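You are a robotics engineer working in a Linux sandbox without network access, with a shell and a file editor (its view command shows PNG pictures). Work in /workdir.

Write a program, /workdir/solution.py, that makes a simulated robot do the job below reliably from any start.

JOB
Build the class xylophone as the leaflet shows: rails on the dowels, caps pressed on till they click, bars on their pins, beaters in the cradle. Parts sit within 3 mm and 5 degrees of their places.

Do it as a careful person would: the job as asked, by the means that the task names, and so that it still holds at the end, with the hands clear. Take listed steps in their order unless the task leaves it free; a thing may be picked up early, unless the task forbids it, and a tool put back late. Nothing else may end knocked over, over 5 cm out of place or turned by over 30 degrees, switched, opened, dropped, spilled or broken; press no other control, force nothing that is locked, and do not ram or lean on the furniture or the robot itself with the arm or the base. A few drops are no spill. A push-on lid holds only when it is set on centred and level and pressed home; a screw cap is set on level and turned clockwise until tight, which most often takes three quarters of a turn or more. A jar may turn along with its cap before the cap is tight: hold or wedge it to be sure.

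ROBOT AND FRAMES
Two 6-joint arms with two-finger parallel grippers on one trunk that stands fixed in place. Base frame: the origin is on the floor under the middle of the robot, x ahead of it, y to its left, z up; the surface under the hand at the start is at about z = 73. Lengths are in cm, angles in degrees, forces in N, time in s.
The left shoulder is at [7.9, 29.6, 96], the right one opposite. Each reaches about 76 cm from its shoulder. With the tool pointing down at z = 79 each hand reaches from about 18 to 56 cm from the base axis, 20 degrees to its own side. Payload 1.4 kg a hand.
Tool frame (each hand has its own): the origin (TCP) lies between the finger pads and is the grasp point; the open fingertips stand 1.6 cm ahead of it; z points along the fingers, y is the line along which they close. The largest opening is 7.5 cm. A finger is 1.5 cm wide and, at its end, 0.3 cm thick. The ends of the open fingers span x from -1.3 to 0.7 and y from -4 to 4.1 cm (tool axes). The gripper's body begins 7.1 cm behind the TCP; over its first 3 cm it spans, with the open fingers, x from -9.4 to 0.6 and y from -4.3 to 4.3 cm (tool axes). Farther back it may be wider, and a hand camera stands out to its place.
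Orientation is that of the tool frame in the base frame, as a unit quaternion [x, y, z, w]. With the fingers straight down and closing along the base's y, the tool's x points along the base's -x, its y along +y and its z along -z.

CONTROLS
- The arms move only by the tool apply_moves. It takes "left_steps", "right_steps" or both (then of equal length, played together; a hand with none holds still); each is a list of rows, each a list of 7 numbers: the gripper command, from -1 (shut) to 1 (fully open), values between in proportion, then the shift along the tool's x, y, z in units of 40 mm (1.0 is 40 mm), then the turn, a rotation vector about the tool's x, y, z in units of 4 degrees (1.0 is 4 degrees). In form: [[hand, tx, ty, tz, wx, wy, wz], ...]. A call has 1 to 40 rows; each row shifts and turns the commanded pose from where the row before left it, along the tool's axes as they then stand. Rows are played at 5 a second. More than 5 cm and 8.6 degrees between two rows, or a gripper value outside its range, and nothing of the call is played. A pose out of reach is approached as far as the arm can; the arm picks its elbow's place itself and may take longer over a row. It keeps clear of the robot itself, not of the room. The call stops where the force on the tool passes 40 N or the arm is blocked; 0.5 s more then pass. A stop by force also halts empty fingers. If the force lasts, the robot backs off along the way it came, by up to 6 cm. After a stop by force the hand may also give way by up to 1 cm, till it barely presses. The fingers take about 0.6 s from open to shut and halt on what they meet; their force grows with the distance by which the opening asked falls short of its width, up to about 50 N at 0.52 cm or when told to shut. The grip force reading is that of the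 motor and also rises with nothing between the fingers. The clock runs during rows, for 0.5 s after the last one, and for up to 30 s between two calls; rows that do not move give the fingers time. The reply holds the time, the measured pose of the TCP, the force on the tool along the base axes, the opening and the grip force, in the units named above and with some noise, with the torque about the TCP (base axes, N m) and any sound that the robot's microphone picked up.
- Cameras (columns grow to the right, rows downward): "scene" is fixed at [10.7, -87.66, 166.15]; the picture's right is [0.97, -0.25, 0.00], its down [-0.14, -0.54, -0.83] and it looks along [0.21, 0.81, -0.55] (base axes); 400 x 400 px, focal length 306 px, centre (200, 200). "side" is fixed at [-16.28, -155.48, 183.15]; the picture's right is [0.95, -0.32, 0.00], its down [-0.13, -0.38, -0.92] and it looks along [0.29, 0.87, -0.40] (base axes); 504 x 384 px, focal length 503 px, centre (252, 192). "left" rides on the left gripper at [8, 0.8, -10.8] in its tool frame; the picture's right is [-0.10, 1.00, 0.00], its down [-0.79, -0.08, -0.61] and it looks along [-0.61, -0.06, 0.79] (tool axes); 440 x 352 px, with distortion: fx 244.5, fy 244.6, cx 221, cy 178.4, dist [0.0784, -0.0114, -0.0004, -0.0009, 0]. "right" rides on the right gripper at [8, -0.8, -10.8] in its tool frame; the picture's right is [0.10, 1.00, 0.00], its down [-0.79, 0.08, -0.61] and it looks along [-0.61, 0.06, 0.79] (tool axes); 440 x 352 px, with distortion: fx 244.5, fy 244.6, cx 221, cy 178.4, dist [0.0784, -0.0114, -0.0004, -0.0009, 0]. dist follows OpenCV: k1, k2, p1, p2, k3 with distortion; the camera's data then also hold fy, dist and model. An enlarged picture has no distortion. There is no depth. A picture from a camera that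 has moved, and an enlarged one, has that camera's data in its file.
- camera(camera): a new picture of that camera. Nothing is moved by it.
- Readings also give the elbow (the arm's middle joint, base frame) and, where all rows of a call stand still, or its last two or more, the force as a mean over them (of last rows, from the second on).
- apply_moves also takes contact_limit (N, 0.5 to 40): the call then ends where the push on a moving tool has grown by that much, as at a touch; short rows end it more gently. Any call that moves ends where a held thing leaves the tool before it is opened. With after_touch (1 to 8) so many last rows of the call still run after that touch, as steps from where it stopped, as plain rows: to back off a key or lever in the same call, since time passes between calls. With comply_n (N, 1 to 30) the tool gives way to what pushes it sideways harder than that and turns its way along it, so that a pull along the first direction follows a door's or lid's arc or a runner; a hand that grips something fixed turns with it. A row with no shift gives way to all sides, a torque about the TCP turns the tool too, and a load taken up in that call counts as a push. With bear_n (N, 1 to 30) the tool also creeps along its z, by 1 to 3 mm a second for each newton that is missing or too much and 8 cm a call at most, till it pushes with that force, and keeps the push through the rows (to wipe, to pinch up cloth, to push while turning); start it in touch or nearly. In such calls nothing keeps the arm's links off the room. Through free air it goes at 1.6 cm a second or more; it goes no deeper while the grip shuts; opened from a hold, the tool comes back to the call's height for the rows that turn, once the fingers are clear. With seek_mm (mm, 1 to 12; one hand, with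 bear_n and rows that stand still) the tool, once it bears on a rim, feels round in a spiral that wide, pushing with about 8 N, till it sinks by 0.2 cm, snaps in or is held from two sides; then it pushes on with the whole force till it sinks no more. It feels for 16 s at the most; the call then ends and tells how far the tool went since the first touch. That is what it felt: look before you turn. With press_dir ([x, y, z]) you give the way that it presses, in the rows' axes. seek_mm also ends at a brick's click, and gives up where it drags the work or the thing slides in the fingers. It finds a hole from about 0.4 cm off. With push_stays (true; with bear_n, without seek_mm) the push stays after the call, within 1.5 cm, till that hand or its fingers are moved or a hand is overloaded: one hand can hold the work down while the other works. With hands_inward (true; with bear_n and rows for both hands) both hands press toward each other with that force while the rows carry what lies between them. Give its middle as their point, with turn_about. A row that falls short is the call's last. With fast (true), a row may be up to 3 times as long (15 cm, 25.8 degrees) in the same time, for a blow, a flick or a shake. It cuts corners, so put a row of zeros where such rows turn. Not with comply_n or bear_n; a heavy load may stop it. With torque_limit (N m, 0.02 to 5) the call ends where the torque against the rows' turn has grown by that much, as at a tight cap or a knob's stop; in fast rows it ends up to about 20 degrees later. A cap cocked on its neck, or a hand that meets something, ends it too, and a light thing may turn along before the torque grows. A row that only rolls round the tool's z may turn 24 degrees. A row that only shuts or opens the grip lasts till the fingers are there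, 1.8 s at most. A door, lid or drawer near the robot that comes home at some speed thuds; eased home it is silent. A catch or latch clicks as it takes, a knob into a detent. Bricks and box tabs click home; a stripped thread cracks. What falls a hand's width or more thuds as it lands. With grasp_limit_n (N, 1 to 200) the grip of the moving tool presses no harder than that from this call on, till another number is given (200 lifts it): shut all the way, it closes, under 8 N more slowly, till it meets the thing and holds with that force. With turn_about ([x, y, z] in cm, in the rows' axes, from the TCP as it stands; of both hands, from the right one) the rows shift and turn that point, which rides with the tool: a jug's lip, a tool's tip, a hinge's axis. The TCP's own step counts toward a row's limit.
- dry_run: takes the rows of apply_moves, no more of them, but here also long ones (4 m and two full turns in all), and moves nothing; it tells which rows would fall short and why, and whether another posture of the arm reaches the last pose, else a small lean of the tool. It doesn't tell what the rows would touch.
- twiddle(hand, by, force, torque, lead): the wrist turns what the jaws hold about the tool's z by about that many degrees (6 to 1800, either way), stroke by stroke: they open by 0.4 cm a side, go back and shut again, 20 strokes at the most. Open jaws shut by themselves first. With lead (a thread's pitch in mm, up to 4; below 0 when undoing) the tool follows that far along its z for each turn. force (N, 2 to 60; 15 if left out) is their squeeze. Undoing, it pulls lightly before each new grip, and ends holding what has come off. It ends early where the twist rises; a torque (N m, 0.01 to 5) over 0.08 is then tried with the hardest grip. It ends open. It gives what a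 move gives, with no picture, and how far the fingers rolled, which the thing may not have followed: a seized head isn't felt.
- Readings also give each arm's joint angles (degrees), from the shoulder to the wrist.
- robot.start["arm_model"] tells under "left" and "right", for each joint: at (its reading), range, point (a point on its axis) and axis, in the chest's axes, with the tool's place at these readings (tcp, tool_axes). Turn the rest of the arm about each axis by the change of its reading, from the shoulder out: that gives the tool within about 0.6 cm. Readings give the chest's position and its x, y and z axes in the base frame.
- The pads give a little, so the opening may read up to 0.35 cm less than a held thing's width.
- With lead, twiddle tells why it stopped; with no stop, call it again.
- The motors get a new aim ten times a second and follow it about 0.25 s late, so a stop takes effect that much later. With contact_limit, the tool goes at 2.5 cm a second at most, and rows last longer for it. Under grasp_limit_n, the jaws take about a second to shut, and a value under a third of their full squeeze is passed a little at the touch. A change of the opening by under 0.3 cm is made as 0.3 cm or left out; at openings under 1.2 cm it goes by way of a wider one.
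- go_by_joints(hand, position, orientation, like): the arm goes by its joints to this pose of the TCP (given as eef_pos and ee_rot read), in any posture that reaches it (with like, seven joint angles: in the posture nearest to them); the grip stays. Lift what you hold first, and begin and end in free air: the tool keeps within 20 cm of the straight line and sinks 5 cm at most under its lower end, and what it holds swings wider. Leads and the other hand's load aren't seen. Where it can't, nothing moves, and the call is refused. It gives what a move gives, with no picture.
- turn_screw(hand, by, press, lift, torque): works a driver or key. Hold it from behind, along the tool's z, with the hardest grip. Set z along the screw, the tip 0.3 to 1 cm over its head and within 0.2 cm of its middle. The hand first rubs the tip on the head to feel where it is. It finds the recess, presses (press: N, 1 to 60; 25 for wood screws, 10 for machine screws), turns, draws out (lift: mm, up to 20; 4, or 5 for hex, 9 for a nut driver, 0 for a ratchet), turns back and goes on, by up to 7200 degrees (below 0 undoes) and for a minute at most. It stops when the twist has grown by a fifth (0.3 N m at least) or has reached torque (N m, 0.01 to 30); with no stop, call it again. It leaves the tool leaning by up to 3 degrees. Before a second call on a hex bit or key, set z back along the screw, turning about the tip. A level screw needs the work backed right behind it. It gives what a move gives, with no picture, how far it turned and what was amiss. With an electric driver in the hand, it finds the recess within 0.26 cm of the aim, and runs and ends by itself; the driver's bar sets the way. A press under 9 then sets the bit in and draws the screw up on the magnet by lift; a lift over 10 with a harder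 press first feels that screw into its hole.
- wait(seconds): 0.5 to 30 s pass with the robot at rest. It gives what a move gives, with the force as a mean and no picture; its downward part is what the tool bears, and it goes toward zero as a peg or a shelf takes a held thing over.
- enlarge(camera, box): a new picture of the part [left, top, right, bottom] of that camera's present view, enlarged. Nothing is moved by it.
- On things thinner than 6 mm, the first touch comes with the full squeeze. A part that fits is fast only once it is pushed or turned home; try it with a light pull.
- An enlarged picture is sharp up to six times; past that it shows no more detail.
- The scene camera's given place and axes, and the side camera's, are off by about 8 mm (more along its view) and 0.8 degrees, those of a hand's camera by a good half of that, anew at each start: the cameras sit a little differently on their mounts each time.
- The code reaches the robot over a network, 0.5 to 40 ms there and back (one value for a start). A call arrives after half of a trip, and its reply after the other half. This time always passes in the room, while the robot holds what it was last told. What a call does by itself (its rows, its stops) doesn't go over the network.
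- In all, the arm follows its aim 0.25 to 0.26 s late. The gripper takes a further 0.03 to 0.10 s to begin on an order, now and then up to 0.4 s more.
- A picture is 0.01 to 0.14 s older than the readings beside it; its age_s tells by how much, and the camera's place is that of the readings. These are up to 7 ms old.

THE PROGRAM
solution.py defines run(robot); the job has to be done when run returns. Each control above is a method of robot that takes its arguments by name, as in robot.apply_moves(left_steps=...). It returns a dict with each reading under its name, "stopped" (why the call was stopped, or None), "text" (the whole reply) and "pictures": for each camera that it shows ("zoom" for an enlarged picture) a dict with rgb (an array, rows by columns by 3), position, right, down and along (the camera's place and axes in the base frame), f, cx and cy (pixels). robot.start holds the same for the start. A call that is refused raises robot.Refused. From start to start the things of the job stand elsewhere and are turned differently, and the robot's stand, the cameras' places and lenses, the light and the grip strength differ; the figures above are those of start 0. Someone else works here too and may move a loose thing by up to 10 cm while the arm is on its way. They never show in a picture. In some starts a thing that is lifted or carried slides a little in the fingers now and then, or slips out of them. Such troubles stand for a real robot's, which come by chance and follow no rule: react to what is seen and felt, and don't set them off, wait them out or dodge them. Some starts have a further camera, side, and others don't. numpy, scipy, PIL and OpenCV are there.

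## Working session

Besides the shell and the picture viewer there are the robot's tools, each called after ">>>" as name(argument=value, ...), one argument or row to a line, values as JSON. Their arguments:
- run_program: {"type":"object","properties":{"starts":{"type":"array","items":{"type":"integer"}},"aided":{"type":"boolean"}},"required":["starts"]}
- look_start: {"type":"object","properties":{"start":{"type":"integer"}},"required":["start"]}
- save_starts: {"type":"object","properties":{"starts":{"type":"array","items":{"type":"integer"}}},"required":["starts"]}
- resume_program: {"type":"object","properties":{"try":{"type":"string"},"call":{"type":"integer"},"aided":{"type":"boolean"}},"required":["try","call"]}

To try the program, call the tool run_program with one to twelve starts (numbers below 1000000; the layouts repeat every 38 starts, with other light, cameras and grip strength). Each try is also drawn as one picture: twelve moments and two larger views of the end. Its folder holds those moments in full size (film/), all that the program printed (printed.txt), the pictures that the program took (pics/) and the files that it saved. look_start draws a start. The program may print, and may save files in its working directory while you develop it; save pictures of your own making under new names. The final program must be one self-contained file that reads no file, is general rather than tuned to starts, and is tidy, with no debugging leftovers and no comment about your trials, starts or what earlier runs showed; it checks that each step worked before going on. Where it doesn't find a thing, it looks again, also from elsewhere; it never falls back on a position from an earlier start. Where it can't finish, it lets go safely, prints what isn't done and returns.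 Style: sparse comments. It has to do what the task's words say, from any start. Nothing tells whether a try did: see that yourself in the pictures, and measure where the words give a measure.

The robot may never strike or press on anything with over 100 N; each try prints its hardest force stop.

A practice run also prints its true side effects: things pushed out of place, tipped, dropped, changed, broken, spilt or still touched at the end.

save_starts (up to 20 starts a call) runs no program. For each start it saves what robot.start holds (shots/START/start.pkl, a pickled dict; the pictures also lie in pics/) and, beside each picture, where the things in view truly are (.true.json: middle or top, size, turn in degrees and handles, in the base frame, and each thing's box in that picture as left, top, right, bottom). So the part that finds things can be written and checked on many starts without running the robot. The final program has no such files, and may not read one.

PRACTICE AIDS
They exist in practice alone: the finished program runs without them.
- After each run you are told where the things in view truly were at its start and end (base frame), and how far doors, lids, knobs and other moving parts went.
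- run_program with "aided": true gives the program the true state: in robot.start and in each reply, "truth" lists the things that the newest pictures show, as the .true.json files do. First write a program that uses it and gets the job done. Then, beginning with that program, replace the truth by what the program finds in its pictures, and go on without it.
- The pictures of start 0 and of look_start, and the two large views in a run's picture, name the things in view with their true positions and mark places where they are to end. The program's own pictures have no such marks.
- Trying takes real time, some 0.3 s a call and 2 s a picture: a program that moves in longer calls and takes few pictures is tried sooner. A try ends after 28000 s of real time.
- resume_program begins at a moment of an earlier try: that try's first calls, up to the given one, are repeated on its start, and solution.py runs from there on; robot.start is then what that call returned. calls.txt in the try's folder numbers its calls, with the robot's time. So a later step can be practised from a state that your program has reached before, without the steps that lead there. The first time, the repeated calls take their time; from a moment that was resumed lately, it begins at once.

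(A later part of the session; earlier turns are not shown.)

```bash
cd /workdir && sed -n 1,420p solution.py
```

```text
"""Builds the class xylophone: rails on the dowels, caps pressed on, bars on their pins, beaters in the cradle.

The kit's shapes are matched to the pictures of the hands' cameras; that tells both where the parts lie and where the
tools truly are. Lengths are in cm, angles in radians.
"""
import contextlib
import functools
import itertools
from collections import namedtuple

import cv2
import numpy as np
from scipy import ndimage
from scipy.linalg import block_diag
from scipy.spatial import ConvexHull, cKDTree
from scipy.spatial.transform import Rotation

DEG = np.pi / 180
X, Y, Z = np.eye(3)


# ---------------------------------------------------------------- poses

def rot(v):
    return cv2.Rodrigues(np.asarray(v, float))[0]


def rotvec(R):
    return Rotation.from_matrix(R[:3, :3]).as_rotvec()


def pose(p=(0, 0, 0), R=None):
    T = np.eye(4)
    T[:3, 3] = p
    if R is not None:
        T[:3, :3] = R
    return T


def inv(T):
    return np.linalg.inv(T)


def apply(T, P):
    return np.asarray(P, float) @ T[:3, :3].T + T[:3, 3]


def flat(x, y, z, yaw=0.0):
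    return pose((x, y, z), rot(Z * yaw))


def shifted(T, d):
    return pose(T[:3, 3] + d, T[:3, :3])


def nudged(T, d):
    """T shifted by d[:3] and turned about its own origin by d[3:], both in the outer axes."""
    return pose(T[:3, 3] + d[:3], rot(d[3:]) @ T[:3, :3])


def diff(A, B):
    """The d with nudged(B, d) == A."""
    return np.r_[A[:3, 3] - B[:3, 3], rotvec(A[:3, :3] @ B[:3, :3].T)]


def straight(A, B, pace=1.5):
    """Poses from A to B, without A."""
    d = diff(B, A)
    n = int(np.ceil(max(np.linalg.norm(d[:3]) / pace, np.linalg.norm(d[3:]) / (5 * DEG)) - 1e-6))
    return [nudged(A, d * (i + 1) / n) for i in range(n)]


def spread(shifts, degrees, T=np.eye(4)):
    """A covariance of shifts along and turns about the axes of T."""
    root = block_diag(T[:3, :3], T[:3, :3]) * np.r_[np.ones(3) * shifts, np.ones(3) * degrees * DEG]
    return root @ root.T


def yaw_of(T):
    return np.arctan2(T[1, 0], T[0, 0])


def unit(v):
    return v / np.maximum(np.linalg.norm(v, axis=-1, keepdims=True), 1e-12)


def tool(p, yaw=0.0, pitch=0.0):
    """Fingers down, leaning ahead by pitch, the whole turned by yaw; they close level."""
    return pose(p, rot(Z * yaw) @ rot(-Y * pitch) @ np.diag([-1.0, 1, -1]))


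# ---------------------------------------------------------------- arm kinematics

UPPER, FORE, BEND, WRIST = 26.4, np.hypot(24.5, 6), np.arctan2(6, 24.5), 7.4
TCP = np.array([4.4, 0, 16.63])
Q_LOW = np.array([-148, -88, -64, -88, -88, -118]) * DEG
Q_HIGH = np.array([148, 118, 69, 88, 88, 118]) * DEG
AXES = np.array([Z, Y, Y, Y, -Z, X])
LINKS = np.array([(2, 0, 0), (0, 0, UPPER), (24.5, 0, 6), (WRIST, 0, 0), (0, 0, 0), (TCP[2], 0, -TCP[0])])


def fk(side, q, axes=False):
    """Tool pose of the arm on this side (+1 left), or a stack of them; with axes also each joint's point and axis."""
    p, R, points, dirs = np.array([6.0, 30.0 * side, 96.0]), np.eye(3), [], []
    for angle, axis, link in zip(np.moveaxis(q, -1, 0)[..., None, None], AXES, LINKS):
        points.append(p)
        dirs.append(R @ axis)
        along = np.outer(axis, axis)
        R = R @ (along + np.cos(angle) * (np.eye(3) - along) + np.sin(angle) * np.cross(np.eye(3), axis))
        p = p + R @ link
    T = np.zeros(q.shape[:-1] + (4, 4))
    T[..., :3, :3], T[..., :3, 3], T[..., 3, 3] = R @ np.array([Z, Y, -X]), p, 1
    return (T, np.array(points), np.array(dirs)) if axes else T


def jacobian(side, q):
    T, points, dirs = fk(side, q, True)
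    return np.vstack([np.cross(dirs, T[:3, 3] - points).T, dirs.T])


def ik(side, T):
    """Joint angles for a tool pose, or a stack of them; beyond the arm's length the elbow comes out straight."""
    R = T[..., :3, :3]
    x, y, z = np.moveaxis(T[..., :3, 3] - R @ TCP - (6, 30 * side, 96), -1, 0)
    swing = np.arctan2(y, x)
    R, c, s = np.moveaxis(R, (-2, -1), (0, 1)), np.cos(swing), np.sin(swing)
    out, across, up = c * R[0] + s * R[1], c * R[1] - s * R[0], R[2]
    dip, turn = np.arctan2(-up[2], out[2]), -np.arcsin(np.clip(across[2], -1, 1))
    c, s = np.cos(dip), np.sin(dip)
    roll = np.arctan2(s * out[1] + c * up[1], np.sin(turn) * (c * out[1] - s * up[1]) + np.cos(turn) * across[1])
    r, h = np.hypot(x, y) - 2 - WRIST * c, z + WRIST * s
    bend = np.arccos(np.clip((r * r + h * h - UPPER ** 2 - FORE ** 2) / (2 * UPPER * FORE), -1, 1))
    shoulder = np.arctan2(r, h) - np.arctan2(FORE * np.sin(bend), UPPER + FORE * np.cos(bend))
    elbow = bend - np.pi / 2 + BEND
    return np.stack([swing, shoulder, elbow, dip - shoulder - elbow, turn, roll], -1)


def gravity(q):
    """Roughly what the arm's weight does at joints 2 to 5."""
    upper, fore, dip = np.moveaxis(np.cumsum(q[..., 1:4], -1), -1, 0)
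    wrist = (1.1 + 0.7 * np.cos(q[..., 4])) * np.cos(dip)
    elbow = wrist + 4.9 * np.cos(fore) + 1.2 * np.sin(fore)
    return np.stack([elbow + 8.4 * np.sin(upper), elbow, wrist, -0.7 * np.sin(dip) * np.sin(q[..., 4])], -1)


def slack(side, q):
    """How far (radians) the arm stays from its joints' ends and from the plate it stands on; below 0 out of reach."""
    points = np.array([(8, 0.8 * side, -10.8), (0.6, 2.2, 0.8), (0.6, -2.2, 0.8), (1, 6, -8.6), (1, -6, -8.6),
                       (-9, 4.7, -8), (-9, -4.7, -8)])
    front, top = np.array([(19.2, 87.2)] + [(17.9, 87)] * 2 + [(15.5, 91)] * 2 + [(18.7, 90.4)] * 2).T
    x, y, z = np.moveaxis(fk(side, q)[..., :3, :] @ np.c_[points, np.ones(7)].T, -2, 0)
    room = np.minimum(np.maximum(x - front, z - top).min(-1), np.hypot(x[..., 0] - 6, y[..., 0] - 30 * side) - 10.7)
    return np.minimum(np.minimum(q - Q_LOW, Q_HIGH - q).min(-1), room / 7)


# ---------------------------------------------------------------- the kit's shapes
# Each part's origin is the middle of its underside. The box's x runs from its cradle to its far wall.

BARS = ("red", "orange", "yellow", "green", "teal", "blue", "purple", "pink")
COLOURS = dict(
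    wood=(228, 203, 152), box=(94, 56, 17), table=(152, 157, 152), felt=(161, 25, 29), brass=(175, 135, 80),
    black=(33, 28, 19), red=(200, 42, 27), orange=(248, 140, 40), yellow=(220, 180, 17), green=(52, 168, 84),
    teal=(22, 148, 144), blue=(42, 108, 205), purple=(102, 58, 156), pink=(250, 135, 178), hand=(38, 30, 17),
    paper=(200, 200, 195))
# The range of hue, and the least saturation and brightness.
HUES = dict(red=(-12, 14, 0.55, 0.3), orange=(18, 35, 0.45, 0.7), yellow=(42, 58, 0.55, 0.5),
            green=(105, 155, 0.3, 0.25), teal=(162, 198, 0.35, 0.25), blue=(203, 240, 0.3, 0.25),
            purple=(250, 295, 0.3, 0.25), pink=(315, 350, 0.15, 0.5), wood=(25, 55, 0.2, 0.55))


class Solid:
    """A convex solid: its planes, and points along its edges with the two faces that meet there."""

    def __init__(self, corners, colour, shade=1.0):
        corners = np.asarray(corners, float)
        hull = ConvexHull(corners)
        _, first, face = np.unique(hull.equations.round(4) + 0.0, axis=0, return_index=True, return_inverse=True)
        self.planes, face = hull.equations[first], face.ravel()
        self.corners, self.colour, self.rgb = corners, colour, shade * np.array(COLOURS[colour], float)
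        self.low, self.high = corners.min(0), corners.max(0)
        self.middle = (self.low + self.high) / 2
        self.radius = np.linalg.norm(corners - self.middle, axis=1).max()
        rows = []
        for i, k in itertools.product(range(len(face)), range(3)):
            j = hull.neighbors[i, k]
            if j > i and face[j] != face[i]:
                a, b = corners[np.delete(hull.simplices[i], k)]
                length = np.linalg.norm(b - a)
                n = int(np.ceil(length / 0.12))
                along = a + (np.arange(n)[:, None] + 0.5) / n * (b - a)
                rest = np.r_[(b - a) / n, self.planes[face[i], :3], self.planes[face[j], :3]]
                rows.append(np.c_[along, np.tile(rest, (n, 1))])
        self.edges = np.vstack(rows).reshape(-1, 4, 3)


def block(xs, ys, zs, colour):
    return Solid(list(itertools.product(xs, ys, zs)), colour)


def turned(x, y, profile, colour, shade=1.0, sides=16):
    """A solid of revolution about an upright axis; profile lists (radius, z)."""
    a = np.arange(sides) * 2 * np.pi / sides
    return Solid(np.vstack([np.c_[x + r * np.cos(a), y + r * np.sin(a), z + 0 * a] for r, z in profile]), colour, shade)


def hole(x, y, z, radius, colour):
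    return turned(x, y, [(radius, z - 0.01), (radius, z + 0.004)], colour, 0.35)


def lengthwise(profile, colour):
    return Solid(turned(0, 0, profile, colour).corners[:, [2, 0, 1]], colour)


WALL_TOP, DOWEL_TOP, RAIL_TOP, FELT_TOP, PIN_TOP, BAR_TOP, CAP_TOP = 4.0, 6.2, 1.15, 1.42, 3.07, 1.1, 1.6
BOARD_THICKNESS, BAR_PITCH, PIN_PITCH, RAIL_HOLE, MIDDLE = 1.2, 3.2, 3.21, 15.72, 4.24
DOWELS = [(MIDDLE + row * (4.015 + end * 0.972), end * 15.695) for row in (1, -1) for end in (1, -1)]
NOTCHES, CRADLE_AXIS, REST_Y, REST_AXIS, BEATER_HEAD = (-5.98, -9.18), 2.65, 40.2, 1.9, 10.05
PLATE = block((-15, 17.2), (-48, 48), (83, 86.5), "hand")


def box_shape():
    solids = [block((-10.8, 10.8), (-16.75, 16.75), (0, 0.75), "box")]
    solids += [block(xs, (-14.7, 14.7), (0.75, WALL_TOP), "box") for xs in ((-2.35, -1.85), (10.3, 10.8))]
    solids += [turned(x, y, [(0.4, WALL_TOP), (0.4, 6.0), (0.27, DOWEL_TOP)], "wood") for x, y in DOWELS]
    teeth = (-10.68, -10.68, -10.08, -9.88), (-8.48, -8.28, -6.88, -6.68), (-5.28, -5.08, -4.48, -4.48)
    for end in (1, -1):
        solids.append(block((-2.35, 10.8), (14.7 * end, 16.75 * end), (0.75, WALL_TOP), "box"))
        ys = (7.1 * end, 7.9 * end)
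        solids.append(block((-10.68, -4.48), ys, (0.75, 2.1), "box"))
        for a, b, c, d in teeth:
            profile = ((a, 2.1), (a, 2.7), (b, 3.1), (c, 3.1), (d, 2.7), (d, 2.1))
            solids.append(Solid([(x, y, z) for x, z in profile for y in ys], "box"))
    return solids


def board_shape():
    """The board, with the rests for the beaters and the stops at the box's corners."""
    solids = [block((-20.8, 12.2), (-42.5, 42.5), (-BOARD_THICKNESS, 0), "wood")]
    for i, j in itertools.product((1, -1), repeat=2):
        solids += [block((7.1 * i, 7.9 * i), (y * j, (y + 0.6) * j), (0, 2.4), "wood") for y in (38.9, 40.9)]
        solids.append(block((7.1 * i, 7.9 * i), (39.5 * j, 40.9 * j), (0, 1.35), "wood"))
        solids.append(block((10.93 * i, 11.69 * i), (13.75 * j, 16.76 * j), (0, 0.7), "wood"))
        solids.append(block((7.98 * i, 11.69 * i), (16.76 * j, 17.51 * j), (0, 0.7), "wood"))
    return solids


@functools.lru_cache
def surroundings(leeway):
    """The table, and the space behind the board in which the leaflet stands."""
    leaflet = [(x + lean * z, side * (21 + leeway), z) for x, lean in ((16.5 - leeway, 0.36), (40, 0))
               for side in (1, -1) for z in (-BOARD_THICKNESS, 32)]
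    return [block((-60, 60), (-90, 90), (-5, -BOARD_THICKNESS), "table"), Solid(leaflet, "paper")]


def rail_shape():
    solids = [block((-16.75, 16.75), (-0.9, 0.9), (0, RAIL_TOP), "wood"),
              block((-12.98, 12.98), (-0.57, 0.57), (RAIL_TOP, FELT_TOP), "felt")]
    solids += [hole(end * RAIL_HOLE, 0, RAIL_TOP, 0.47, "wood") for end in (1, -1)]
    pin = [(0.19, FELT_TOP), (0.19, 2.75), (0.1, PIN_TOP)]
    return solids + [turned((i - 3.5) * PIN_PITCH, 0, pin, "brass", sides=12) for i in range(8)]


def bar_length(i):
    return 17 - 5 * i / 7


def bar_shape(i):
    half = bar_length(i) / 2
    return [block((-half, half), (-1.24, 1.24), (0, BAR_TOP), BARS[i])] + [
        hole(end * 0.553 * half, 0, z, 0.3, BARS[i]) for end in (1, -1) for z in (BAR_TOP, 0.006)]


def cap_shape():
    profile = [(0.78, 0), (0.78, 1.28), (0.52, CAP_TOP)]
    return [turned(0, 0, profile, "black", sides=24), hole(0, 0, 0.006, 0.4, "black")]


def beater_shape():
    ball = [(1.2 * np.sin(a), BEATER_HEAD - 1.2 * np.cos(a)) for a in np.linspace(0.3, np.pi - 0.15, 10)]
    return [lengthwise([(0.55, -9.25), (0.55, 9.15)], "wood"), lengthwise(ball, "red")]


def fingertips(gap):
    """The two finger ends, in the tool's axes."""
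    corners = np.array([(0.58, 0, 1.6), (0.58, 0.27, 1.6), (-0.62, 0, 1.6), (-0.62, 0.1, 1.6),
                        (0.56, 0, -1.1), (0.56, 0.77, -1.1), (-2.65, 0, -1.1), (-2.65, 0.1, -1.1)])
    return [Solid((corners + (0, gap / 2, 0)) * (1, side, 1), "black") for side in (1, -1)]


@functools.lru_cache
def hand_shade(gap, tips=True):
    """What the hand hides from its camera, with a margin."""
    solids = [block((-9.4, 1.0), (-7, 7), (-12, -5.4), "hand")]
    for side in (1, -1):
        sections = [(-1.0, 0.65, -2.7, 0.87), (-7.0, 0.85, -7.0, 3.5)]
        for a, b in ([(1.7, 0.68, -0.72, 0.37), sections[0]], sections)[not tips:]:
            solids.append(Solid([(x, side * (gap / 2 + y), z) for z, near, far, thick in (a, b)
                                 for x in (near, far) for y in (-0.08, thick)], "hand"))
    return solids


# ---------------------------------------------------------------- matching shapes to pictures

def tone(rgb):
    """Brightness and two colour ratios as logarithms: their steps across an edge don't depend on the light."""
    r, g, b = np.moveaxis(np.log(np.asarray(rgb, np.float32) + 14), -1, 0)
    return np.stack([0.25 * (r + g) + 0.12 * b, r - g, 0.7 * (g - b)], -1)


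class Picture:
    def __init__(self, data):
        self.rgb, self.f = data["rgb"], data["f"]
        self.centre = np.array([data["cx"], data["cy"]]) - 0.5
        self.size = np.array(self.rgb.shape[1::-1])
        self.read = pose(data["position"], np.array([data["right"], data["down"], data["along"]]).T)
        self.tones = tone(self.rgb)

    def project(self, P):
        """Pixels of points given in the camera's axes."""
        return self.f * P[..., :2] / np.maximum(P[..., 2:], 1e-3) + self.centre

    def rays(self, uv):
        xy = (uv - self.centre) / self.f
        return unit(np.concatenate([xy, np.ones_like(xy[..., :1])], -1))

    def inside(self, uv, margin=0):
        return ((uv >= margin) & (uv <= self.size - 1 - margin)).all(-1)


def sample(image, uv):
    uv = uv.astype(np.float32)
    return cv2.remap(image, uv[..., 0], uv[..., 1], cv2.INTER_LINEAR, borderMode=cv2.BORDER_REPLICATE)


def cast(scene, rays):
    """Where rays from the origin first meet the scene, a list of (solids, pose): distances and the solids' numbers."""
    depth, which, k = np.full(len(rays), np.inf), np.full(len(rays), -1), 0
    for solids, T in scene:
        origin, d = inv(T)[:3, 3], rays @ T[:3, :3]
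        for s in solids:
            c = s.middle - origin
            near = np.flatnonzero((d @ c) ** 2 > c @ c - s.radius ** 2)
            if len(near):
                slope, height = d[near] @ s.planes[:, :3].T, s.planes[:, :3] @ origin + s.planes[:, 3]
                t = -height / np.where(np.abs(slope) < 1e-9, 1e-9, slope)
                enter = np.where(slope < -1e-9, t, -np.inf).max(1)
                hit = (enter > 0) & (enter < np.where(slope < -1e-9, np.inf, t).min(1)) & (enter < depth[near])
                depth[near[hit]], which[near[hit]] = enter[hit], k
            k += 1
    return depth, which


def outline(pic, group, others, spacing):
    """Visible edge points of the group (poses in the camera's axes), with normals and the tone step expected there.

    The step is zero on faint edges, which only the shading shows.
    """
    rows = []
    for solids, T in group:
        E = np.vstack([s.edges for s in solids]) @ T[:3, :3].T
        rows.append(E + np.outer([1, 0, 0, 0], T[:3, 3]))
    E = np.vstack(rows)
    facing = np.einsum("nij,nj->ni", E[:, 2:], unit(E[:, 0]))
    sharp = (E[:, 2] * E[:, 3]).sum(1) < 0.5
    crease = sharp & (facing < -0.15).all(1)
    leeway = 0.1 + (3 + 0.4 * ~sharp / np.maximum(-facing.min(1), 0.03)) * E[:, 0, 2] / pic.f
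    uv = pic.project(E[:, 0])
    keep = (facing < 0).any(1) & (sharp | (facing >= 0).any(1))
    keep &= (E[:, 0, 2] > 2) & pic.inside(uv, 4)
    E, uv, crease, leeway = E[keep], uv[keep], crease[keep], leeway[keep]
    along = pic.project(E[:, 0] + E[:, 1]) - uv
    length = np.linalg.norm(along, axis=1)
    keep = np.diff(np.floor(np.cumsum(np.minimum(length, spacing)) / spacing), prepend=0) > 0
    P, uv, crease, leeway = E[keep, 0], uv[keep], crease[keep], leeway[keep]
    normal = unit(along[keep]) @ [[0, 1], [-1, 0]]
    scene = group + others
    solids = [s for body, _ in scene for s in body]
    depth, which = (a.reshape(2, -1) for a in cast(scene, pic.rays(np.vstack([uv + 0.4 * normal, uv - 0.4 * normal]))))
    depth = np.minimum(depth, 1e3)
    tones = tone([s.rgb for s in solids] + [COLOURS["table"]])
    hand = np.array([s.colour == "hand" for s in solids] + [False])
    step = tones[which[0]] - tones[which[1]]
    clear = np.linalg.norm(step, axis=1) > 0.3
    keep = (np.abs(depth.min(0) - np.linalg.norm(P, axis=1)) < leeway) & ~hand[which].any(0)
    keep &= (which < sum(len(body) for body, _ in group)).any(0)
    keep &= clear | (np.abs(depth[0] - depth[1]) > 0.6) | (crease & (which[0] == which[1]))
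    return P[keep], normal[keep], (step * clear[:, None])[keep]


def edge_steps(image, uv, normal, reach, stride):
    """The image's change across each edge point, at offsets along its normal."""
    offsets = np.arange(-reach - 1, reach + 2) * stride
    image = cv2.GaussianBlur(image.astype(np.float32), (0, 0), 0.8 * stride)
    line = uv[:, None] + normal[:, None] * offsets[:, None]
    side = normal[:, None] @ [[0, 1], [-1, 0]] * 1.2 * stride
    profile = (sample(image, line - side) + sample(image, line) + sample(image, line + side)) / 3
    return profile[:, 2:] - profile[:, :-2]


def edge_scores(pic, uv, normal, step, reach, stride):
    """How well the picture shows the expected step, at offsets along each normal."""
    seen = edge_steps(pic.tones, uv, normal, reach, stride)
    size, expected = np.linalg.norm(seen, axis=-1), np.linalg.norm(step, axis=1)[:, None]
    good = np.einsum("nkc,nc->nk", seen, unit(step))
    odd = np.sqrt(np.maximum(size ** 2 - good ** 2, 0))
    plain = np.maximum(good - 0.4 * odd, 0) / (0.2 + 0.35 * expected)
    return np.where(expected > 0, plain, 0.35 * np.tanh(size / 0.13))


def edge_places(pic, uv, normal, reach, stride):
    """For each offset, where the steepest change of colour next to it lies, to a fraction of a step."""
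    size = np.linalg.norm(edge_steps(pic.rgb, uv, normal, reach + 2, stride), axis=-1)
    a, b, c = size[:, :-2], size[:, 1:-1], size[:, 2:]
    exact = np.arange(-reach - 1, reach + 2) + np.clip(0.5 * (a - c) / np.minimum(a - 2 * b + c, -1e-6), -0.6, 0.6)
    best = np.argmax([b[:, :-2], b[:, 1:-1], b[:, 2:]], 0) + np.arange(2 * reach + 1)
    return np.take_along_axis(exact, best, 1)


def lever(pic, P, normal, R, pivot):
    """Pixels along the normals per shift and turn about the pivot; R and pivot as the camera sees them."""
```

```bash
cd /workdir && sed -n 420,930p solution.py
```

```text
    """Pixels along the normals per shift and turn about the pivot; R and pivot as the camera sees them."""
    g = np.c_[normal, -(normal * P[:, :2]).sum(1) / P[:, 2]] * (pic.f / P[:, 2:])
    return np.c_[g @ R, np.cross(P - pivot, g) @ R]


def nearest_edges(scores, places, expected, width):
    """Offset and score of the best peak near the expected offset, all in steps."""
    inner, places = scores[:, 1:-1], places[:, 1:-1]
    peaks = np.minimum(inner, 0.8) * (inner >= scores[:, :-2]) * (inner > scores[:, 2:])
    best = np.arange(len(peaks)), (peaks / (1 + ((places - expected[:, None]) / width) ** 2)).argmax(1)
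    return places[best], peaks[best]


class Match:
    """Moves a group of bodies rigidly about a pivot till its edges lie on those in the pictures.

    shift is the result, as for nudged; info is what the pictures alone tell about it;
    share is the part of the expected edge that was seen, and count the number of points on it.
    """

    def __init__(self, pics, camera, group, others, pivot, cov, carried=()):
        self.pics, self.view, self.group, self.others = pics, inv(camera), group, others
        self.pivot, self.carried, self.cov = pose(pivot), carried, cov
        self.shift, self.info, self.share, self.count = np.zeros(6), np.zeros((6, 6)), 0.0, 0
        if self.search():
            for reach, stride in ((8, 2), (7, 1), (5, 1)):
                self.refine(reach, stride)

    def moved(self, T):
        return nudged(self.pivot, self.shift) @ inv(self.pivot) @ T

    def edges(self, spacing):
        group = [(s, self.view @ self.moved(T)) for s, T in self.group]
        others = [(s, self.view @ T) for s, T in self.others]
        others += [(s, self.view @ self.moved(T)) for s, T in self.carried]
        pivot = apply(self.view, self.pivot[:3, 3] + self.shift[:3])
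        for pic in self.pics:
            P, normal, step = outline(pic, group, others, spacing)
            if len(P):
                yield pic, P, normal, step, lever(pic, P, normal, self.view[:3, :3], pivot)

    def search(self):
        """Draws shifts from the prior, in narrowing rounds, and keeps the one that most edges agree with."""
        tables, levers, reach = [], [], 30
        for pic, P, normal, step, J in self.edges(7):
            play = np.sqrt(np.einsum("ni,ij,nj->n", J, self.cov, J))
            stride = np.clip(3 * np.percentile(play, 80) / reach, 1, 6)
            tables.append(np.minimum(edge_scores(pic, pic.project(P), normal, step, reach, stride), 0.7))
            levers.append(J / stride)
        if sum(map(len, tables)) < 8:
            return False
        thin = slice(None, None, 1 + sum(map(len, tables)) // 400)
        table, J = np.vstack(tables)[thin], np.vstack(levers)[thin]
        rng, root, rows = np.random.default_rng(0), np.linalg.cholesky(self.cov), np.arange(len(table))
        A, draws = (J @ root).astype(np.float32), rng.normal(size=(3000, 6))
        for size, blur in ((0.35, 3.0), (0.18, 2.0), (0.09, 1.2), (0.04, 0.8), (0, 0.6)):
            soft = ndimage.gaussian_filter1d(ndimage.maximum_filter1d(table, 1 + 2 * int(blur), axis=1), blur, axis=1)
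            soft[:, [0, -1]] = 0.05
            at = np.clip(np.rint(draws.astype(np.float32) @ A.T).astype(int) + reach, 0, 2 * reach)
            best = draws[np.argsort(0.002 * (draws ** 2).sum(1) - soft[rows, at].mean(1))[:20]]
            draws = np.vstack([best, np.repeat(best, 50, 0) + size * rng.normal(size=(1000, 6))])
        self.shift = root @ best[0]
        return True

    def refine(self, reach, stride):
        found = list(self.edges(4))
        if not found:
            self.info, self.share, self.count = np.zeros((6, 6)), 0.0, 0
            return
        scores = np.vstack([edge_scores(pic, pic.project(P), n, step, reach, stride) for pic, P, n, step, _ in found])
        places = np.vstack([edge_places(pic, pic.project(P), n, reach, stride) for pic, P, n, *_ in found])
        J = np.vstack([f[4] for f in found]) / stride
        blur = np.concatenate([np.hypot(0.6 * stride, 0.012 * pic.f / P[:, 2]) for pic, P, *_ in found]) / stride
        prior, d = np.linalg.inv(self.cov), np.zeros(6)
        for width in (4, 3, 2, 1.5, 1.5, 1.2):
            at, score = nearest_edges(scores, places, J @ d, width * blur[:, None] + 1)
            miss = (at - J @ d) / blur
            weight = np.clip(score / 0.4 - 0.25, 0, 1) / (1 + (miss / width) ** 2) ** 2 / blur ** 2 / 4
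            self.info = J.T @ (weight[:, None] * J)
            d = np.linalg.solve(self.info + prior, J.T @ (weight * at) - prior @ self.shift)
        self.shift = np.r_[self.shift[:3] + d[:3], rotvec(rot(d[3:]) @ rot(self.shift[3:]))]
        seen = (score > 0.15) & (np.abs(miss) < 2)
        worth = np.where(np.concatenate([f[3].any(1) for f in found]), 1, 0.3)
        self.share, self.count = seen @ worth / worth.sum(), seen @ worth


def render(pic, camera, scene):
    """For each pixel, coarsely, the name of the colour that the scene shows there and that surface's height."""
    v, u = np.mgrid[1.5:pic.size[1]:4, 1.5:pic.size[0]:4]
    rays = pic.rays(np.c_[u.ravel(), v.ravel()])
    depth, which = cast([(solids, inv(camera) @ T) for solids, T in scene], rays)
    names = np.array([s.colour for solids, _ in scene for s in solids] + [""])[which]
    heights = apply(camera, rays * np.minimum(depth, 1e3)[:, None])[:, 2]
    rows, columns = np.minimum(np.indices(pic.size[::-1]) // 4, np.reshape(u.shape, (2, 1, 1)) - 1)
    return [a.reshape(u.shape)[rows, columns] for a in (names, heights)]


def likeness(pic, expected, colour):
    """How much each pixel has of a colour, once the cast that shows on the expected wood or table is taken off."""
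    ground = "wood" if (expected == "wood").mean() > 0.04 else "table"
    gain = COLOURS[ground] / np.maximum(np.median(pic.rgb[expected == ground], 0), 20) if ground in expected else 1
    rgb = cv2.GaussianBlur(pic.rgb * gain, (0, 0), 0.6).astype(np.float32)
    if colour == "black":
        light = np.maximum(rgb[..., 0] - 0.3 * rgb[..., 2], 0.6 * rgb[..., 1:].max(-1)) + 14
        return 1 - light / cv2.GaussianBlur(light, (0, 0), pic.f / 25)
    hue, saturation, value = np.moveaxis(cv2.cvtColor(rgb / 255, cv2.COLOR_RGB2HSV), -1, 0)
    low, high, dullest, darkest = HUES[colour]
    return np.float32(((hue - low) % 360 < high - low) & (saturation > dullest) & (value > darkest))


def blobs(rgb, radii):
    """Where the picture is darker within the radius (given for each pixel) than nearly all around."""
    light = np.log(np.maximum(rgb[..., 0], 0.8 * rgb[..., 1:].max(-1)) + 14.0) - 0.4 * np.log(rgb[..., 2] + 14.0)
    found = np.zeros(light.shape, bool)
    for radius in 4 * 1.3 ** np.arange(9):
        soft = cv2.GaussianBlur(light, (0, 0), 0.3 * radius)
        offsets = [1.7 * radius * rot(Z * a * DEG)[0, :2] for a in range(0, 360, 30)]
        ring = [ndimage.shift(soft, offset, order=0, mode="nearest") for offset in offsets]
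        disc = cv2.dilate(soft, cv2.getStructuringElement(cv2.MORPH_ELLIPSE, (2 * int(0.45 * radius) + 1,) * 2))
        found |= (np.sort(ring, 0)[:4].mean(0) - disc > 0.22) & (np.abs(np.log(radii / radius)) < 0.2)
    return found


class Contour:
    """Tells for many poses of a part at once how well its outline and its holes' rims lie on edges of the picture."""

    def __init__(self, pic, camera, part, scene):
        expected, self.heights = render(pic, camera, scene)
        self.pic, self.camera, self.hand = pic, camera, expected == "hand"
        self.image, self.slopes = np.dstack([likeness(pic, expected, part.colour), pic.tones]), {}
        solids = [s for s in part.shape if s.colour != "brass"]
        owners = np.repeat(np.arange(len(solids)), [len(s.edges) for s in solids])
        thin = np.random.default_rng(0).permutation(len(owners))[:300 if part.rolls is None else 500]
        self.edges, self.mark = np.vstack([s.edges for s in solids])[thin], part.mark
        owners = [solids[k] for k in owners[thin]]
        self.wooden = np.array([s.colour == "wood" for s in owners])
        self.holes = np.array([s.high[2] - s.low[2] < 0.1 for s in owners])
        self.faces = np.array([np.sign(s.middle[2] - part.mark[2]) * (s.high[2] - s.low[2] < 0.5) for s in owners])
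        self.weights = np.where((np.abs(unit(self.edges[:, 1])[:, 0]) > 0.99) & (part.kind != "cap"), 0.4, 1)

    def slope(self, blur):
        if blur not in self.slopes:
            soft = cv2.GaussianBlur(self.image, (0, 0), blur) * 2.5 * blur
            self.slopes[blur] = np.stack(np.gradient(soft, axis=(1, 0)), -1)
        return self.slopes[blur]

    def scores(self, poses, blur):
        seen = inv(self.camera) @ poses
        eyes, (points, tangents, *faces) = inv(seen)[:, :3, 3], np.moveaxis(self.edges, 1, 0)
        first, second = (eyes @ face.T > (points * face).sum(1) for face in faces)
        n, k = np.nonzero((first != second) & ((eyes[:, 2:] - points[:, 2]) * self.faces >= 0))
        P, along, out = np.einsum("kij,kej->eki", seen[n, :3, :3], np.stack([points, tangents, sum(faces)], 1)[k])
        P = P + seen[n, :3, 3]
        normal = np.cross(P, along)
        normal = normal[:, :2] * np.sign((normal * out).sum(1, keepdims=True))
        uv = self.pic.project(P)
        columns, rows = np.clip(np.rint(uv).astype(int), 0, self.pic.size - 1).T
        step = np.einsum("kcj,kj->kc", self.slope(blur)[rows, columns], unit(normal))
        faint = 0.35 * (np.tanh(np.linalg.norm(step[:, 1:], axis=1) / 0.13) - np.tanh(step[:, 1] / 0.1))
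        value = np.where(self.wooden[k], faint, np.tanh(-step[:, 0] / 0.4))
        value = np.where(self.holes[k], np.tanh(step[:, 1] / 0.2) - 0.3, value)
        covered = self.hand[rows, columns] | (self.heights[rows, columns] > apply(self.camera, P)[:, 2] + 0.8)
        value = np.where(covered | ~self.pic.inside(uv, 2), 0.35 * ~self.holes[k], value)
        length = np.linalg.norm(normal, axis=1) * self.weights[k]
        total = np.bincount(n, length * ~self.holes[k], len(poses))
        return np.bincount(n, value * length, len(poses)) / np.maximum(total, 1e-6)


# ---------------------------------------------------------------- an arm

class Trouble(Exception):
    """A step didn't go as planned."""


class Calibration:
    """What separates an arm's readings from its true pose, learnt from its pictures by a Kalman filter."""

    OFFSET, SAG, BASE, HAND, LOCAL, PLAY = slice(0, 6), slice(6, 10), slice(10, 16), slice(16, 22), slice(22, 28), 28
    BACKLASH, CENTRE, ROUGHNESS = 0.18 * DEG, pose((40, 0, 78)), spread(0.05, 0.12)
    FOLD, DAMPING = 1.25, 0.035
    PRIOR = block_diag(spread(2.5 * DEG, 2.5), np.diag(np.array([0.1, 0.15, 0.3, 0.3]) * DEG) ** 2,
                       spread((3, 3, 0.8), (1, 1, 3)), spread(0.12, 0.5))

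    def __init__(self, side):
        self.side, self.x = side, np.zeros(29)
        self.x[self.SAG] = np.array([0.03, 0.08, 0.33, 0.2]) * DEG
        self.P = block_diag(self.PRIOR, self.ROUGHNESS, self.BACKLASH ** 2)

    def base(self, x):
        return nudged(self.CENTRE, x[self.BASE]) @ inv(self.CENTRE)

    def folded(self, link, x, undo=False):
        """Near full stretch an arm whose pitch is off falls short, as if its elbow were bent more; or that undone."""
        bend, fold = link[..., 2:3] + np.pi / 2 - BEND, (self.FOLD * x[1:4].sum()) ** 2
        square = bend ** 2 + self.DAMPING
        rest = square ** 2 - 4 * fold
        square = (square + np.sign(rest) * np.sqrt(np.abs(rest))) / 2 if undo else square + fold / square
        return link + (np.sqrt(np.maximum(square - self.DAMPING, 0)) - bend) * (0, -0.5, 1, -0.5, 0, 0)

    def tool(self, q, x=None):
        x = self.x if x is None else x
        link = q + x[self.OFFSET]
        link[1:5] += x[self.SAG] * gravity(link)
        link = self.folded(link, x)
        link[0] += x[self.PLAY]
        return nudged(self.base(x) @ fk(self.side, link) @ nudged(np.eye(4), x[self.HAND]), x[self.LOCAL])

    def joints(self, T):
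        """The readings at which the tool is truly at T (or a stack of poses), the swing's play left out."""
        x, T = self.x, T.copy()
        T[..., :3, 3] -= x[self.LOCAL][:3]
        T[..., :3, :3] = rot(-x[self.LOCAL][3:]) @ T[..., :3, :3]
        link = ik(self.side, inv(self.base(x)) @ T @ inv(nudged(np.eye(4), x[self.HAND])))
        link = self.folded(link, x, undo=True)
        link[..., 1:5] -= x[self.SAG] * gravity(link)
        return link - x[self.OFFSET]

    def slope(self, q):
        T = self.tool(q)
        return np.array([diff(self.tool(q, self.x + d), T) for d in 1e-4 * np.eye(29)]).T / 1e-4

    def doubt(self, q):
        H = self.slope(q)
        return H @ self.P @ H.T

    def follow(self, before, after):
        """A move takes up the swing's play, and leaves behind what was learnt about that one spot."""
        step, keep, fresh = after - before, np.ones(29), np.zeros((29, 29))
        way = np.linalg.norm(step)
        keep[self.LOCAL] = near = np.exp(-way / 0.3)
        fresh[self.LOCAL, self.LOCAL] = (1 - near ** 2) * self.ROUGHNESS
        keep[self.PLAY] = loose = np.exp(-way / 0.05 - abs(step[0]) / self.BACKLASH)
        fresh[self.PLAY, self.PLAY] = (1 - loose ** 2) * (0.5 * self.BACKLASH) ** 2
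        self.x[self.LOCAL] *= near
        self.x[self.PLAY] = np.clip(self.x[self.PLAY] - step[0], -self.BACKLASH, self.BACKLASH)
        self.P = self.P * np.outer(keep, keep) + fresh

    def surprise(self, q, T, info):
        d = diff(T, self.tool(q))
        return d @ np.linalg.solve(np.eye(6) + info @ (self.doubt(q) + spread(0.08, 0.2)), info @ d)

    def learn(self, q, T, info):
        """Takes in that the tool was seen at T; a surprise is put down to this spot, or to a mistaken earlier look."""
        info = np.linalg.solve(np.eye(6) + info @ spread(0.02, 0.05), info)
        if self.surprise(q, T, info) > 20:
            d = diff(T, self.tool(q))
            self.P += block_diag(0.02 * (d[:3] @ d[:3]) * self.PRIOR, np.outer(d, d) + spread(0.1, 0.25), 0)
        start = self.x.copy()
        for _ in range(2):
            H = self.slope(q)
            gain = self.P @ H.T @ np.linalg.solve(np.eye(6) + info @ H @ self.P @ H.T, info)
            self.x = start + gain @ (diff(T, self.tool(q)) + H @ (self.x - start))
        self.P = self.P - gain @ H @ self.P
        self.P = (self.P + self.P.T) / 2


class Arm:
    """Moves one tool to true poses, against the sag, friction and play of its joints."""

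    STIFFNESS = np.array([8000, 8000, 8000, 2000, 2000, 2000])
    JERK = np.array([0.1, 0.25, 0.2, 0.25, 0.1, 0.1]) * DEG
    LAGS = np.array([[-0.3, -0.62, -0.7, -0.35, -0.3, -0.3], [0.3, 0.7, 0.35, 0.5, 0.3, 0.3]]) * DEG
    SUBSETS = np.array(list(itertools.product((0, 1), repeat=6)))

    def __init__(self, robot, hand):
        self.robot, self.hand, self.side = robot, hand, 1 if hand == "left" else -1
        self.cal, self.q, self.clicked = Calibration(self.side), None, False
        self.holds, self.grip, self.width = None, None, 0
        self.note(robot.start)
        self.aim, self.opening, self.sense = self.q.copy(), self.gap, np.ones(6)
        self.lags = self.LAGS.copy()
        self.lens = robot.start["pictures"][hand]
        self.mount = self.eye = inv(fk(self.side, self.q)) @ Picture(self.lens).read
        self.anchor()

    @property
    def T(self):
        return self.cal.tool(self.q)

    def track(self, q, read):
        """Refines joint angles by the tool's pose; both are read coarsely rounded."""
        weight = 1 / np.array([0.008] * 3 + [0.04 * DEG] * 3)
        J = weight[:, None] * jacobian(self.side, q)
        q = q + np.linalg.solve(J.T @ J + np.eye(6) / (0.04 * DEG) ** 2, J.T @ (weight * diff(read, fk(self.side, q))))
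        if self.q is not None:
            self.cal.follow(self.q, q)
        self.q = q

    def note(self, reply):
        own = {key.split("_", 1)[1]: value for key, value in reply.items() if key.startswith(self.hand + "_")}
        self.angles = list(own["joint angles"])
        q = (np.delete(self.angles, 2) - (0, 0, 90, 0, 90, 0)) * np.where((0, 1, 1, 1, 0, 0), 1, -self.side) * DEG
        self.track(q, pose(own["eef_pos"], Rotation.from_quat(own["ee_rot"]).as_matrix()))
        self.gap = own["finger_gap"]
        self.listen(reply)

    def listen(self, reply):
        if self.holds and self.holds.kind == "cap":
            self.clicked |= any(sound in reply.get("heard", "") for sound in ("snap", "click"))

    def slack(self, T):
        return slack(self.side, self.cal.joints(T))

    def photo(self, point=None, zoom=1.0):
        """A picture from the hand's camera, enlarged about a point."""
        size = np.array(self.lens["rgb"].shape[1::-1], float)
        middle = half = size / 2
        if point is not None:
            half, seen = half / zoom, apply(inv(self.T @ self.eye), point)
            middle = self.lens["f"] * seen[:2] / max(seen[2], 1) + (self.lens["cx"], self.lens["cy"])
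            middle = np.clip(middle, half, size - half)
        box = np.r_[middle - half, middle + half].tolist()
        reply = self.robot.enlarge(camera=self.hand, box=box)
        pic = Picture(reply["pictures"]["zoom"])
        self.track(self.q, pic.read @ inv(self.mount))
        self.listen(reply)
        return pic

    def play(self, aims, rest=0):
        """Sends joint aims as rows."""
        aims = list(aims) + [aims[-1]] * rest
        hand = float(np.clip(self.opening / 3.75 - 1, -1, 1))
        while aims:
            rows = []
            while aims and len(rows) < 40:
                D = inv(fk(self.side, self.aim)) @ fk(self.side, aims[0])
                parts = int(max(np.linalg.norm(D[:3, 3]) / 4.5, np.linalg.norm(rotvec(D)) / (8 * DEG))) + 1
                aim = aims.pop(0) if parts == 1 else self.aim + (aims[0] - self.aim) / parts
                D, self.aim = inv(fk(self.side, self.aim)) @ fk(self.side, aim), aim
                rows.append([hand, *(D[:3, 3] / 4).tolist(), *(rotvec(D) / DEG / 4).tolist()])
            reply = self.robot.apply_moves(**{self.hand + "_steps": rows})
            self.note(reply)
            short = [key for key in reply if "out of reach" in key]
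            if reply["stopped"] or short:
                self.aim = self.q.copy()
                if "commanded pose is now the measured one" not in reply["text"]:
                    self.anchor()
                raise Trouble(reply["stopped"] or f"the {self.hand} hand fell short at {reply[short[0]]}")

    def anchor(self):
        """Rows only add to the robot's command, so this sets it outright to the present aim."""
        T = fk(self.side, self.aim)
        try:
            self.note(self.robot.go_by_joints(hand=self.hand, position=T[:3, 3].tolist(), like=self.angles,
                                              orientation=Rotation.from_matrix(T[:3, :3]).as_quat().tolist()))
        except self.robot.Refused:
            pass

    def swing(self, goal):
        """Goes by the joints, high over everything."""
        self.aim = self.cal.joints(goal)
        self.anchor()
        self.settle()

    def settle(self):
        for _ in range(6):
            before = self.q
            self.note(self.robot.wait(seconds=0.5))
            if np.abs(self.q - before).max() < 0.1 * DEG:
                return

    def fingers(self, opening):
        if 0.03 < abs(opening - self.opening) < 0.35:
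            self.fingers(opening + 0.7)
        self.opening = opening
        self.play([self.aim], 1)

    def lag(self, sense):
        return np.where(sense > 0, self.lags[1], self.lags[0])

    def run(self, path):
        """Follows true poses, one a row, with each joint's aim ahead by its friction."""
        aims, last = [], self.q
        for q in self.cal.joints(np.array(path)):
            self.sense = np.where(np.abs(q - last) > 0.05 * DEG, np.sign(q - last), self.sense)
            last = q
            aims.append(q + self.lag(self.sense) + np.eye(6)[0] * self.sense[0] * self.cal.BACKLASH)
        self.play(aims, 1)

    def line(self, goal, pace=1.5):
        self.run(straight(self.T, goal, pace) or [goal])

    def ascent(self, T, height, pace=1.5):
        """Poses from T up to that height: straight up as far as the arm reaches, and on from there by the shoulder."""
        path = [T] + straight(T, shifted(T, Z * max(height - T[2, 3], 0)), pace)
        q = self.cal.joints(np.array(path))
        good = 1 + np.cumprod(slack(self.side, q[1:]) > min(slack(self.side, q[0]), 1 * DEG)).sum()
        radius = np.hypot(T[0, 3] - 6, T[1, 3] - 30 * self.side)
        for k in range(good, len(path)):
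            turn = (path[k][2, 3] - path[good - 1][2, 3]) / radius
            wrist = np.clip(Q_HIGH[3] - 2 * DEG - q[good - 1, 3], 0, turn)
            path[k] = self.cal.tool(q[good - 1] + (0, -turn, 0, wrist, 0, 0))
        return path

    def rise(self, by):
        self.run(self.ascent(self.T, self.T[2, 3] + max(by, 0.1), 0.7)[1:])

    def step(self, goal, free=True):
        """One short move. Joints that would have to start by a hair jump instead, so others stand in for them."""
        weight = 1 / np.array([0.03, 0.03, 0.15, 0.35 * DEG, 0.35 * DEG, 0.15 * DEG])
        J, d = weight[:, None] * jacobian(self.side, self.q), weight * diff(goal, self.T)
        some = J * self.SUBSETS[:, None]
        damped = some.transpose(0, 2, 1) @ some + np.eye(6) / (3 * DEG) ** 2
        moves = np.linalg.solve(damped, (d @ some)[..., None])[..., 0]
        smooth = moves * self.sense > 0.2 * DEG
        noise = np.where(smooth, 0.07 * DEG, self.JERK) * np.linalg.norm(J, axis=0) * self.SUBSETS
        idle = (moves @ J[2] - d[2] / 2) * d[2] < -0.1
        best = np.argmin(((moves @ J.T - d) ** 2 + noise ** 2).sum(1) + 1000 * idle)
        move, active, before = moves[best], self.SUBSETS[best] > 0, self.q
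        self.sense = np.where(active, np.sign(move), self.sense)
        move[0] += active[0] * (self.sense[0] * self.cal.BACKLASH + self.cal.x[self.cal.PLAY])
        resting = self.lags.mean(0) + 0.3 * (self.lag(self.sense) - self.lags.mean(0))
        self.play([before + move + np.where(active, self.lag(self.sense), resting)])
        miss = before + move - self.q
        if free:
            for j in np.flatnonzero(active):
                self.lags[int(self.sense[j] > 0), j] += 0.4 * np.clip(miss[j], -0.3 * DEG, 0.3 * DEG)
            self.lags = self.lags.clip(self.LAGS - 0.4 * DEG, self.LAGS + 0.4 * DEG)

    def lower(self, goal, pace=0.4, free=True, up=Z):
        """Goes down to goal in short steps, from the side of up; tells whether nothing was in the way."""
        stuck = 0
        for _ in range(25):
            height = self.T[2, 3] - goal[2, 3]
            ahead = height / max(round(height / pace), 1) + 0.2 * stuck * free
            self.step(shifted(goal, up / up[2] * (height - ahead)), free)
            left = self.T[2, 3] - goal[2, 3]
            stuck = stuck + 1 if height - left < 0.08 else 0
            if left < 0.15 or stuck > 1 + free:
                return left < 0.3
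        return False

    def bear(self, force):
        """Aims so far beyond where the tool is that the joints' springs give this force."""
        aim = self.q + self.lags.mean(0) + force @ jacobian(self.side, self.q)[:3] / self.STIFFNESS
        self.play([self.aim + (aim - self.aim) * (i + 1) / 3 for i in range(3)], 2)


# ---------------------------------------------------------------- the parts and where they are

TABLE = 73.0
PITCHES = np.r_[-50:-35:2.5, -35:35:5, 35:51:2.5] * DEG
PAD = 1.25


def spins(axis, degrees):
    return np.array([pose(R=rot(axis * a * DEG)) for a in degrees])


def stances(poses, *degrees):
    """Poses, each with how far a part may be rolled, tipped and turned from it."""
    return [(T, degrees) for T in poses]


class Grips(namedtuple("Grips", "pose width square cost spares")):
    """One grip or many: the tool's pose in the part's axes, the width pinched, whether the pads lie flat on the part,
    what speaks against it, and how far each finger stands off before it shuts."""

    def only(self, which):
        return Grips(*(column[which] for column in self))


class Part:
    """A part: T is its pose (None while unknown), mark its plainest spot, patch the size of what shows in its colour.

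    ups are its own directions that can point up on a flat top, and stances the turns from which it is looked for.
    rests are the ways to let it go on a flat top, the most useful first.
    pinches lists where the fingers may close on it: middle, axis, width, how far past they reach, and a cost;
    spare is how far each stands off it before.
    guide is the height over its place at which it meets its pins or dowels; keys are the points that meet them.
    """

    def __init__(self, kind):
        self.kind, self.T, self.last, self.hint, self.fitted = kind, None, None, (0.5, None), False
        self.turns, self.rolls, self.colour, self.spare = spins(Z, (0, 180)), None, "red", 0.75
        if kind == "rail":
            self.shape, self.keys, self.mark = rail_shape(), np.outer((1, -1), X * RAIL_HOLE), Z * RAIL_TOP / 2
            self.pinches = [(np.array([i * PIN_PITCH, 0, 2.3]), X, PIN_PITCH + 0.38, 0.6, cost)
                            for i, cost in ((0, 0.5), (1, 0.1), (-1, 0.1), (2, 0.2), (-2, 0.2))]
            self.guide, self.patch, self.spare = DOWEL_TOP - WALL_TOP, (33.5, 1.14), 0.5
            self.ups = spins(X, (0, 90, -90, 113, -113, 135, -135))[:, 2, :3]
            self.stances = stances(spins(X, (0, 90, -90)), 0, 0, 2) + stances(spins(X, (30, -30, 120, -120)), 20, 4, 2)
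            rests = [spins(X, (20, -20, 35, -35)), spins(X, (90, -90)), spins(X, (100, -100)),
                     spins(X, (130, -130))]
        elif kind == "cap":
            self.shape, self.keys, self.mark = cap_shape(), np.zeros((1, 3)), Z * CAP_TOP / 2
            self.turns, self.rolls = spins(Z, range(0, 360, 15)), Z
            self.pinches = [(apply(T, (x, 0, z)), T[:3, 1], 1.56, 0.55, cost) for T in self.turns[:12]
                            for x, z, cost in ((0, 0.85, 0), (0.25, 1.25, 1.5), (-0.25, 1.25, 1.5))]
            self.pinches.append((self.mark, Z, CAP_TOP, 0.45, 0.5))
            self.guide, self.patch, self.colour = DOWEL_TOP - WALL_TOP - RAIL_TOP, (1.56, 1.56), "black"
            self.ups = [Z, X, -X, -Z]
            sideways = spins(Z, range(0, 360, 90)) @ spins(Y, [90])
            self.stances = stances(spins(Y, (0, 180)), 0, 0, 0) + stances(sideways, 0, 0, 25)
            rests = [spins(Y, (angle, -angle)) for angle in (20, 90, 112)] + [spins(Y, [180])]
        elif kind == "beater":
            self.shape, self.keys, self.mark = beater_shape(), np.outer((1, -1), X * 7.5), X * BEATER_HEAD
            self.turns, self.rolls = spins(X, (0, 10, -10, 20, -20)), X
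            self.pinches = [(X * x, Y, 1.1, 0.62, 0.03 * abs(x - 2)) for x in (2, -1, -4, 5)]
            self.guide, self.patch = 1.0, (2.4, 2.4)
            self.ups, rests = [Z, rot(Y * 1.9 * DEG) @ Z], []
            self.stances = stances(spins(Z, range(0, 360, 40)), 0, 8, 14)
        else:
            length = bar_length(BARS.index(kind))
            self.shape, self.keys = bar_shape(BARS.index(kind)), np.outer((1, -1), X * 0.553 * length / 2)
            self.mark = Z * BAR_TOP / 2
            self.pinches = [(self.mark + X * x, axis, width, 0.25, 0.25 * abs(x))
                            for x in (0, 2, -2, 4.5, -4.5) for axis, width in ((Y, 2.48), (Z, BAR_TOP))]
            self.guide, self.patch, self.colour = PIN_TOP - FELT_TOP, (length, 2.48), kind
            self.ups = [Z, Y, -Y, -Z]
            self.stances = stances(spins(X, (0, 90)), 0, 0, 3) + stances(spins(X, (20, -20, 60, -60)), 14, 14, 3)
```

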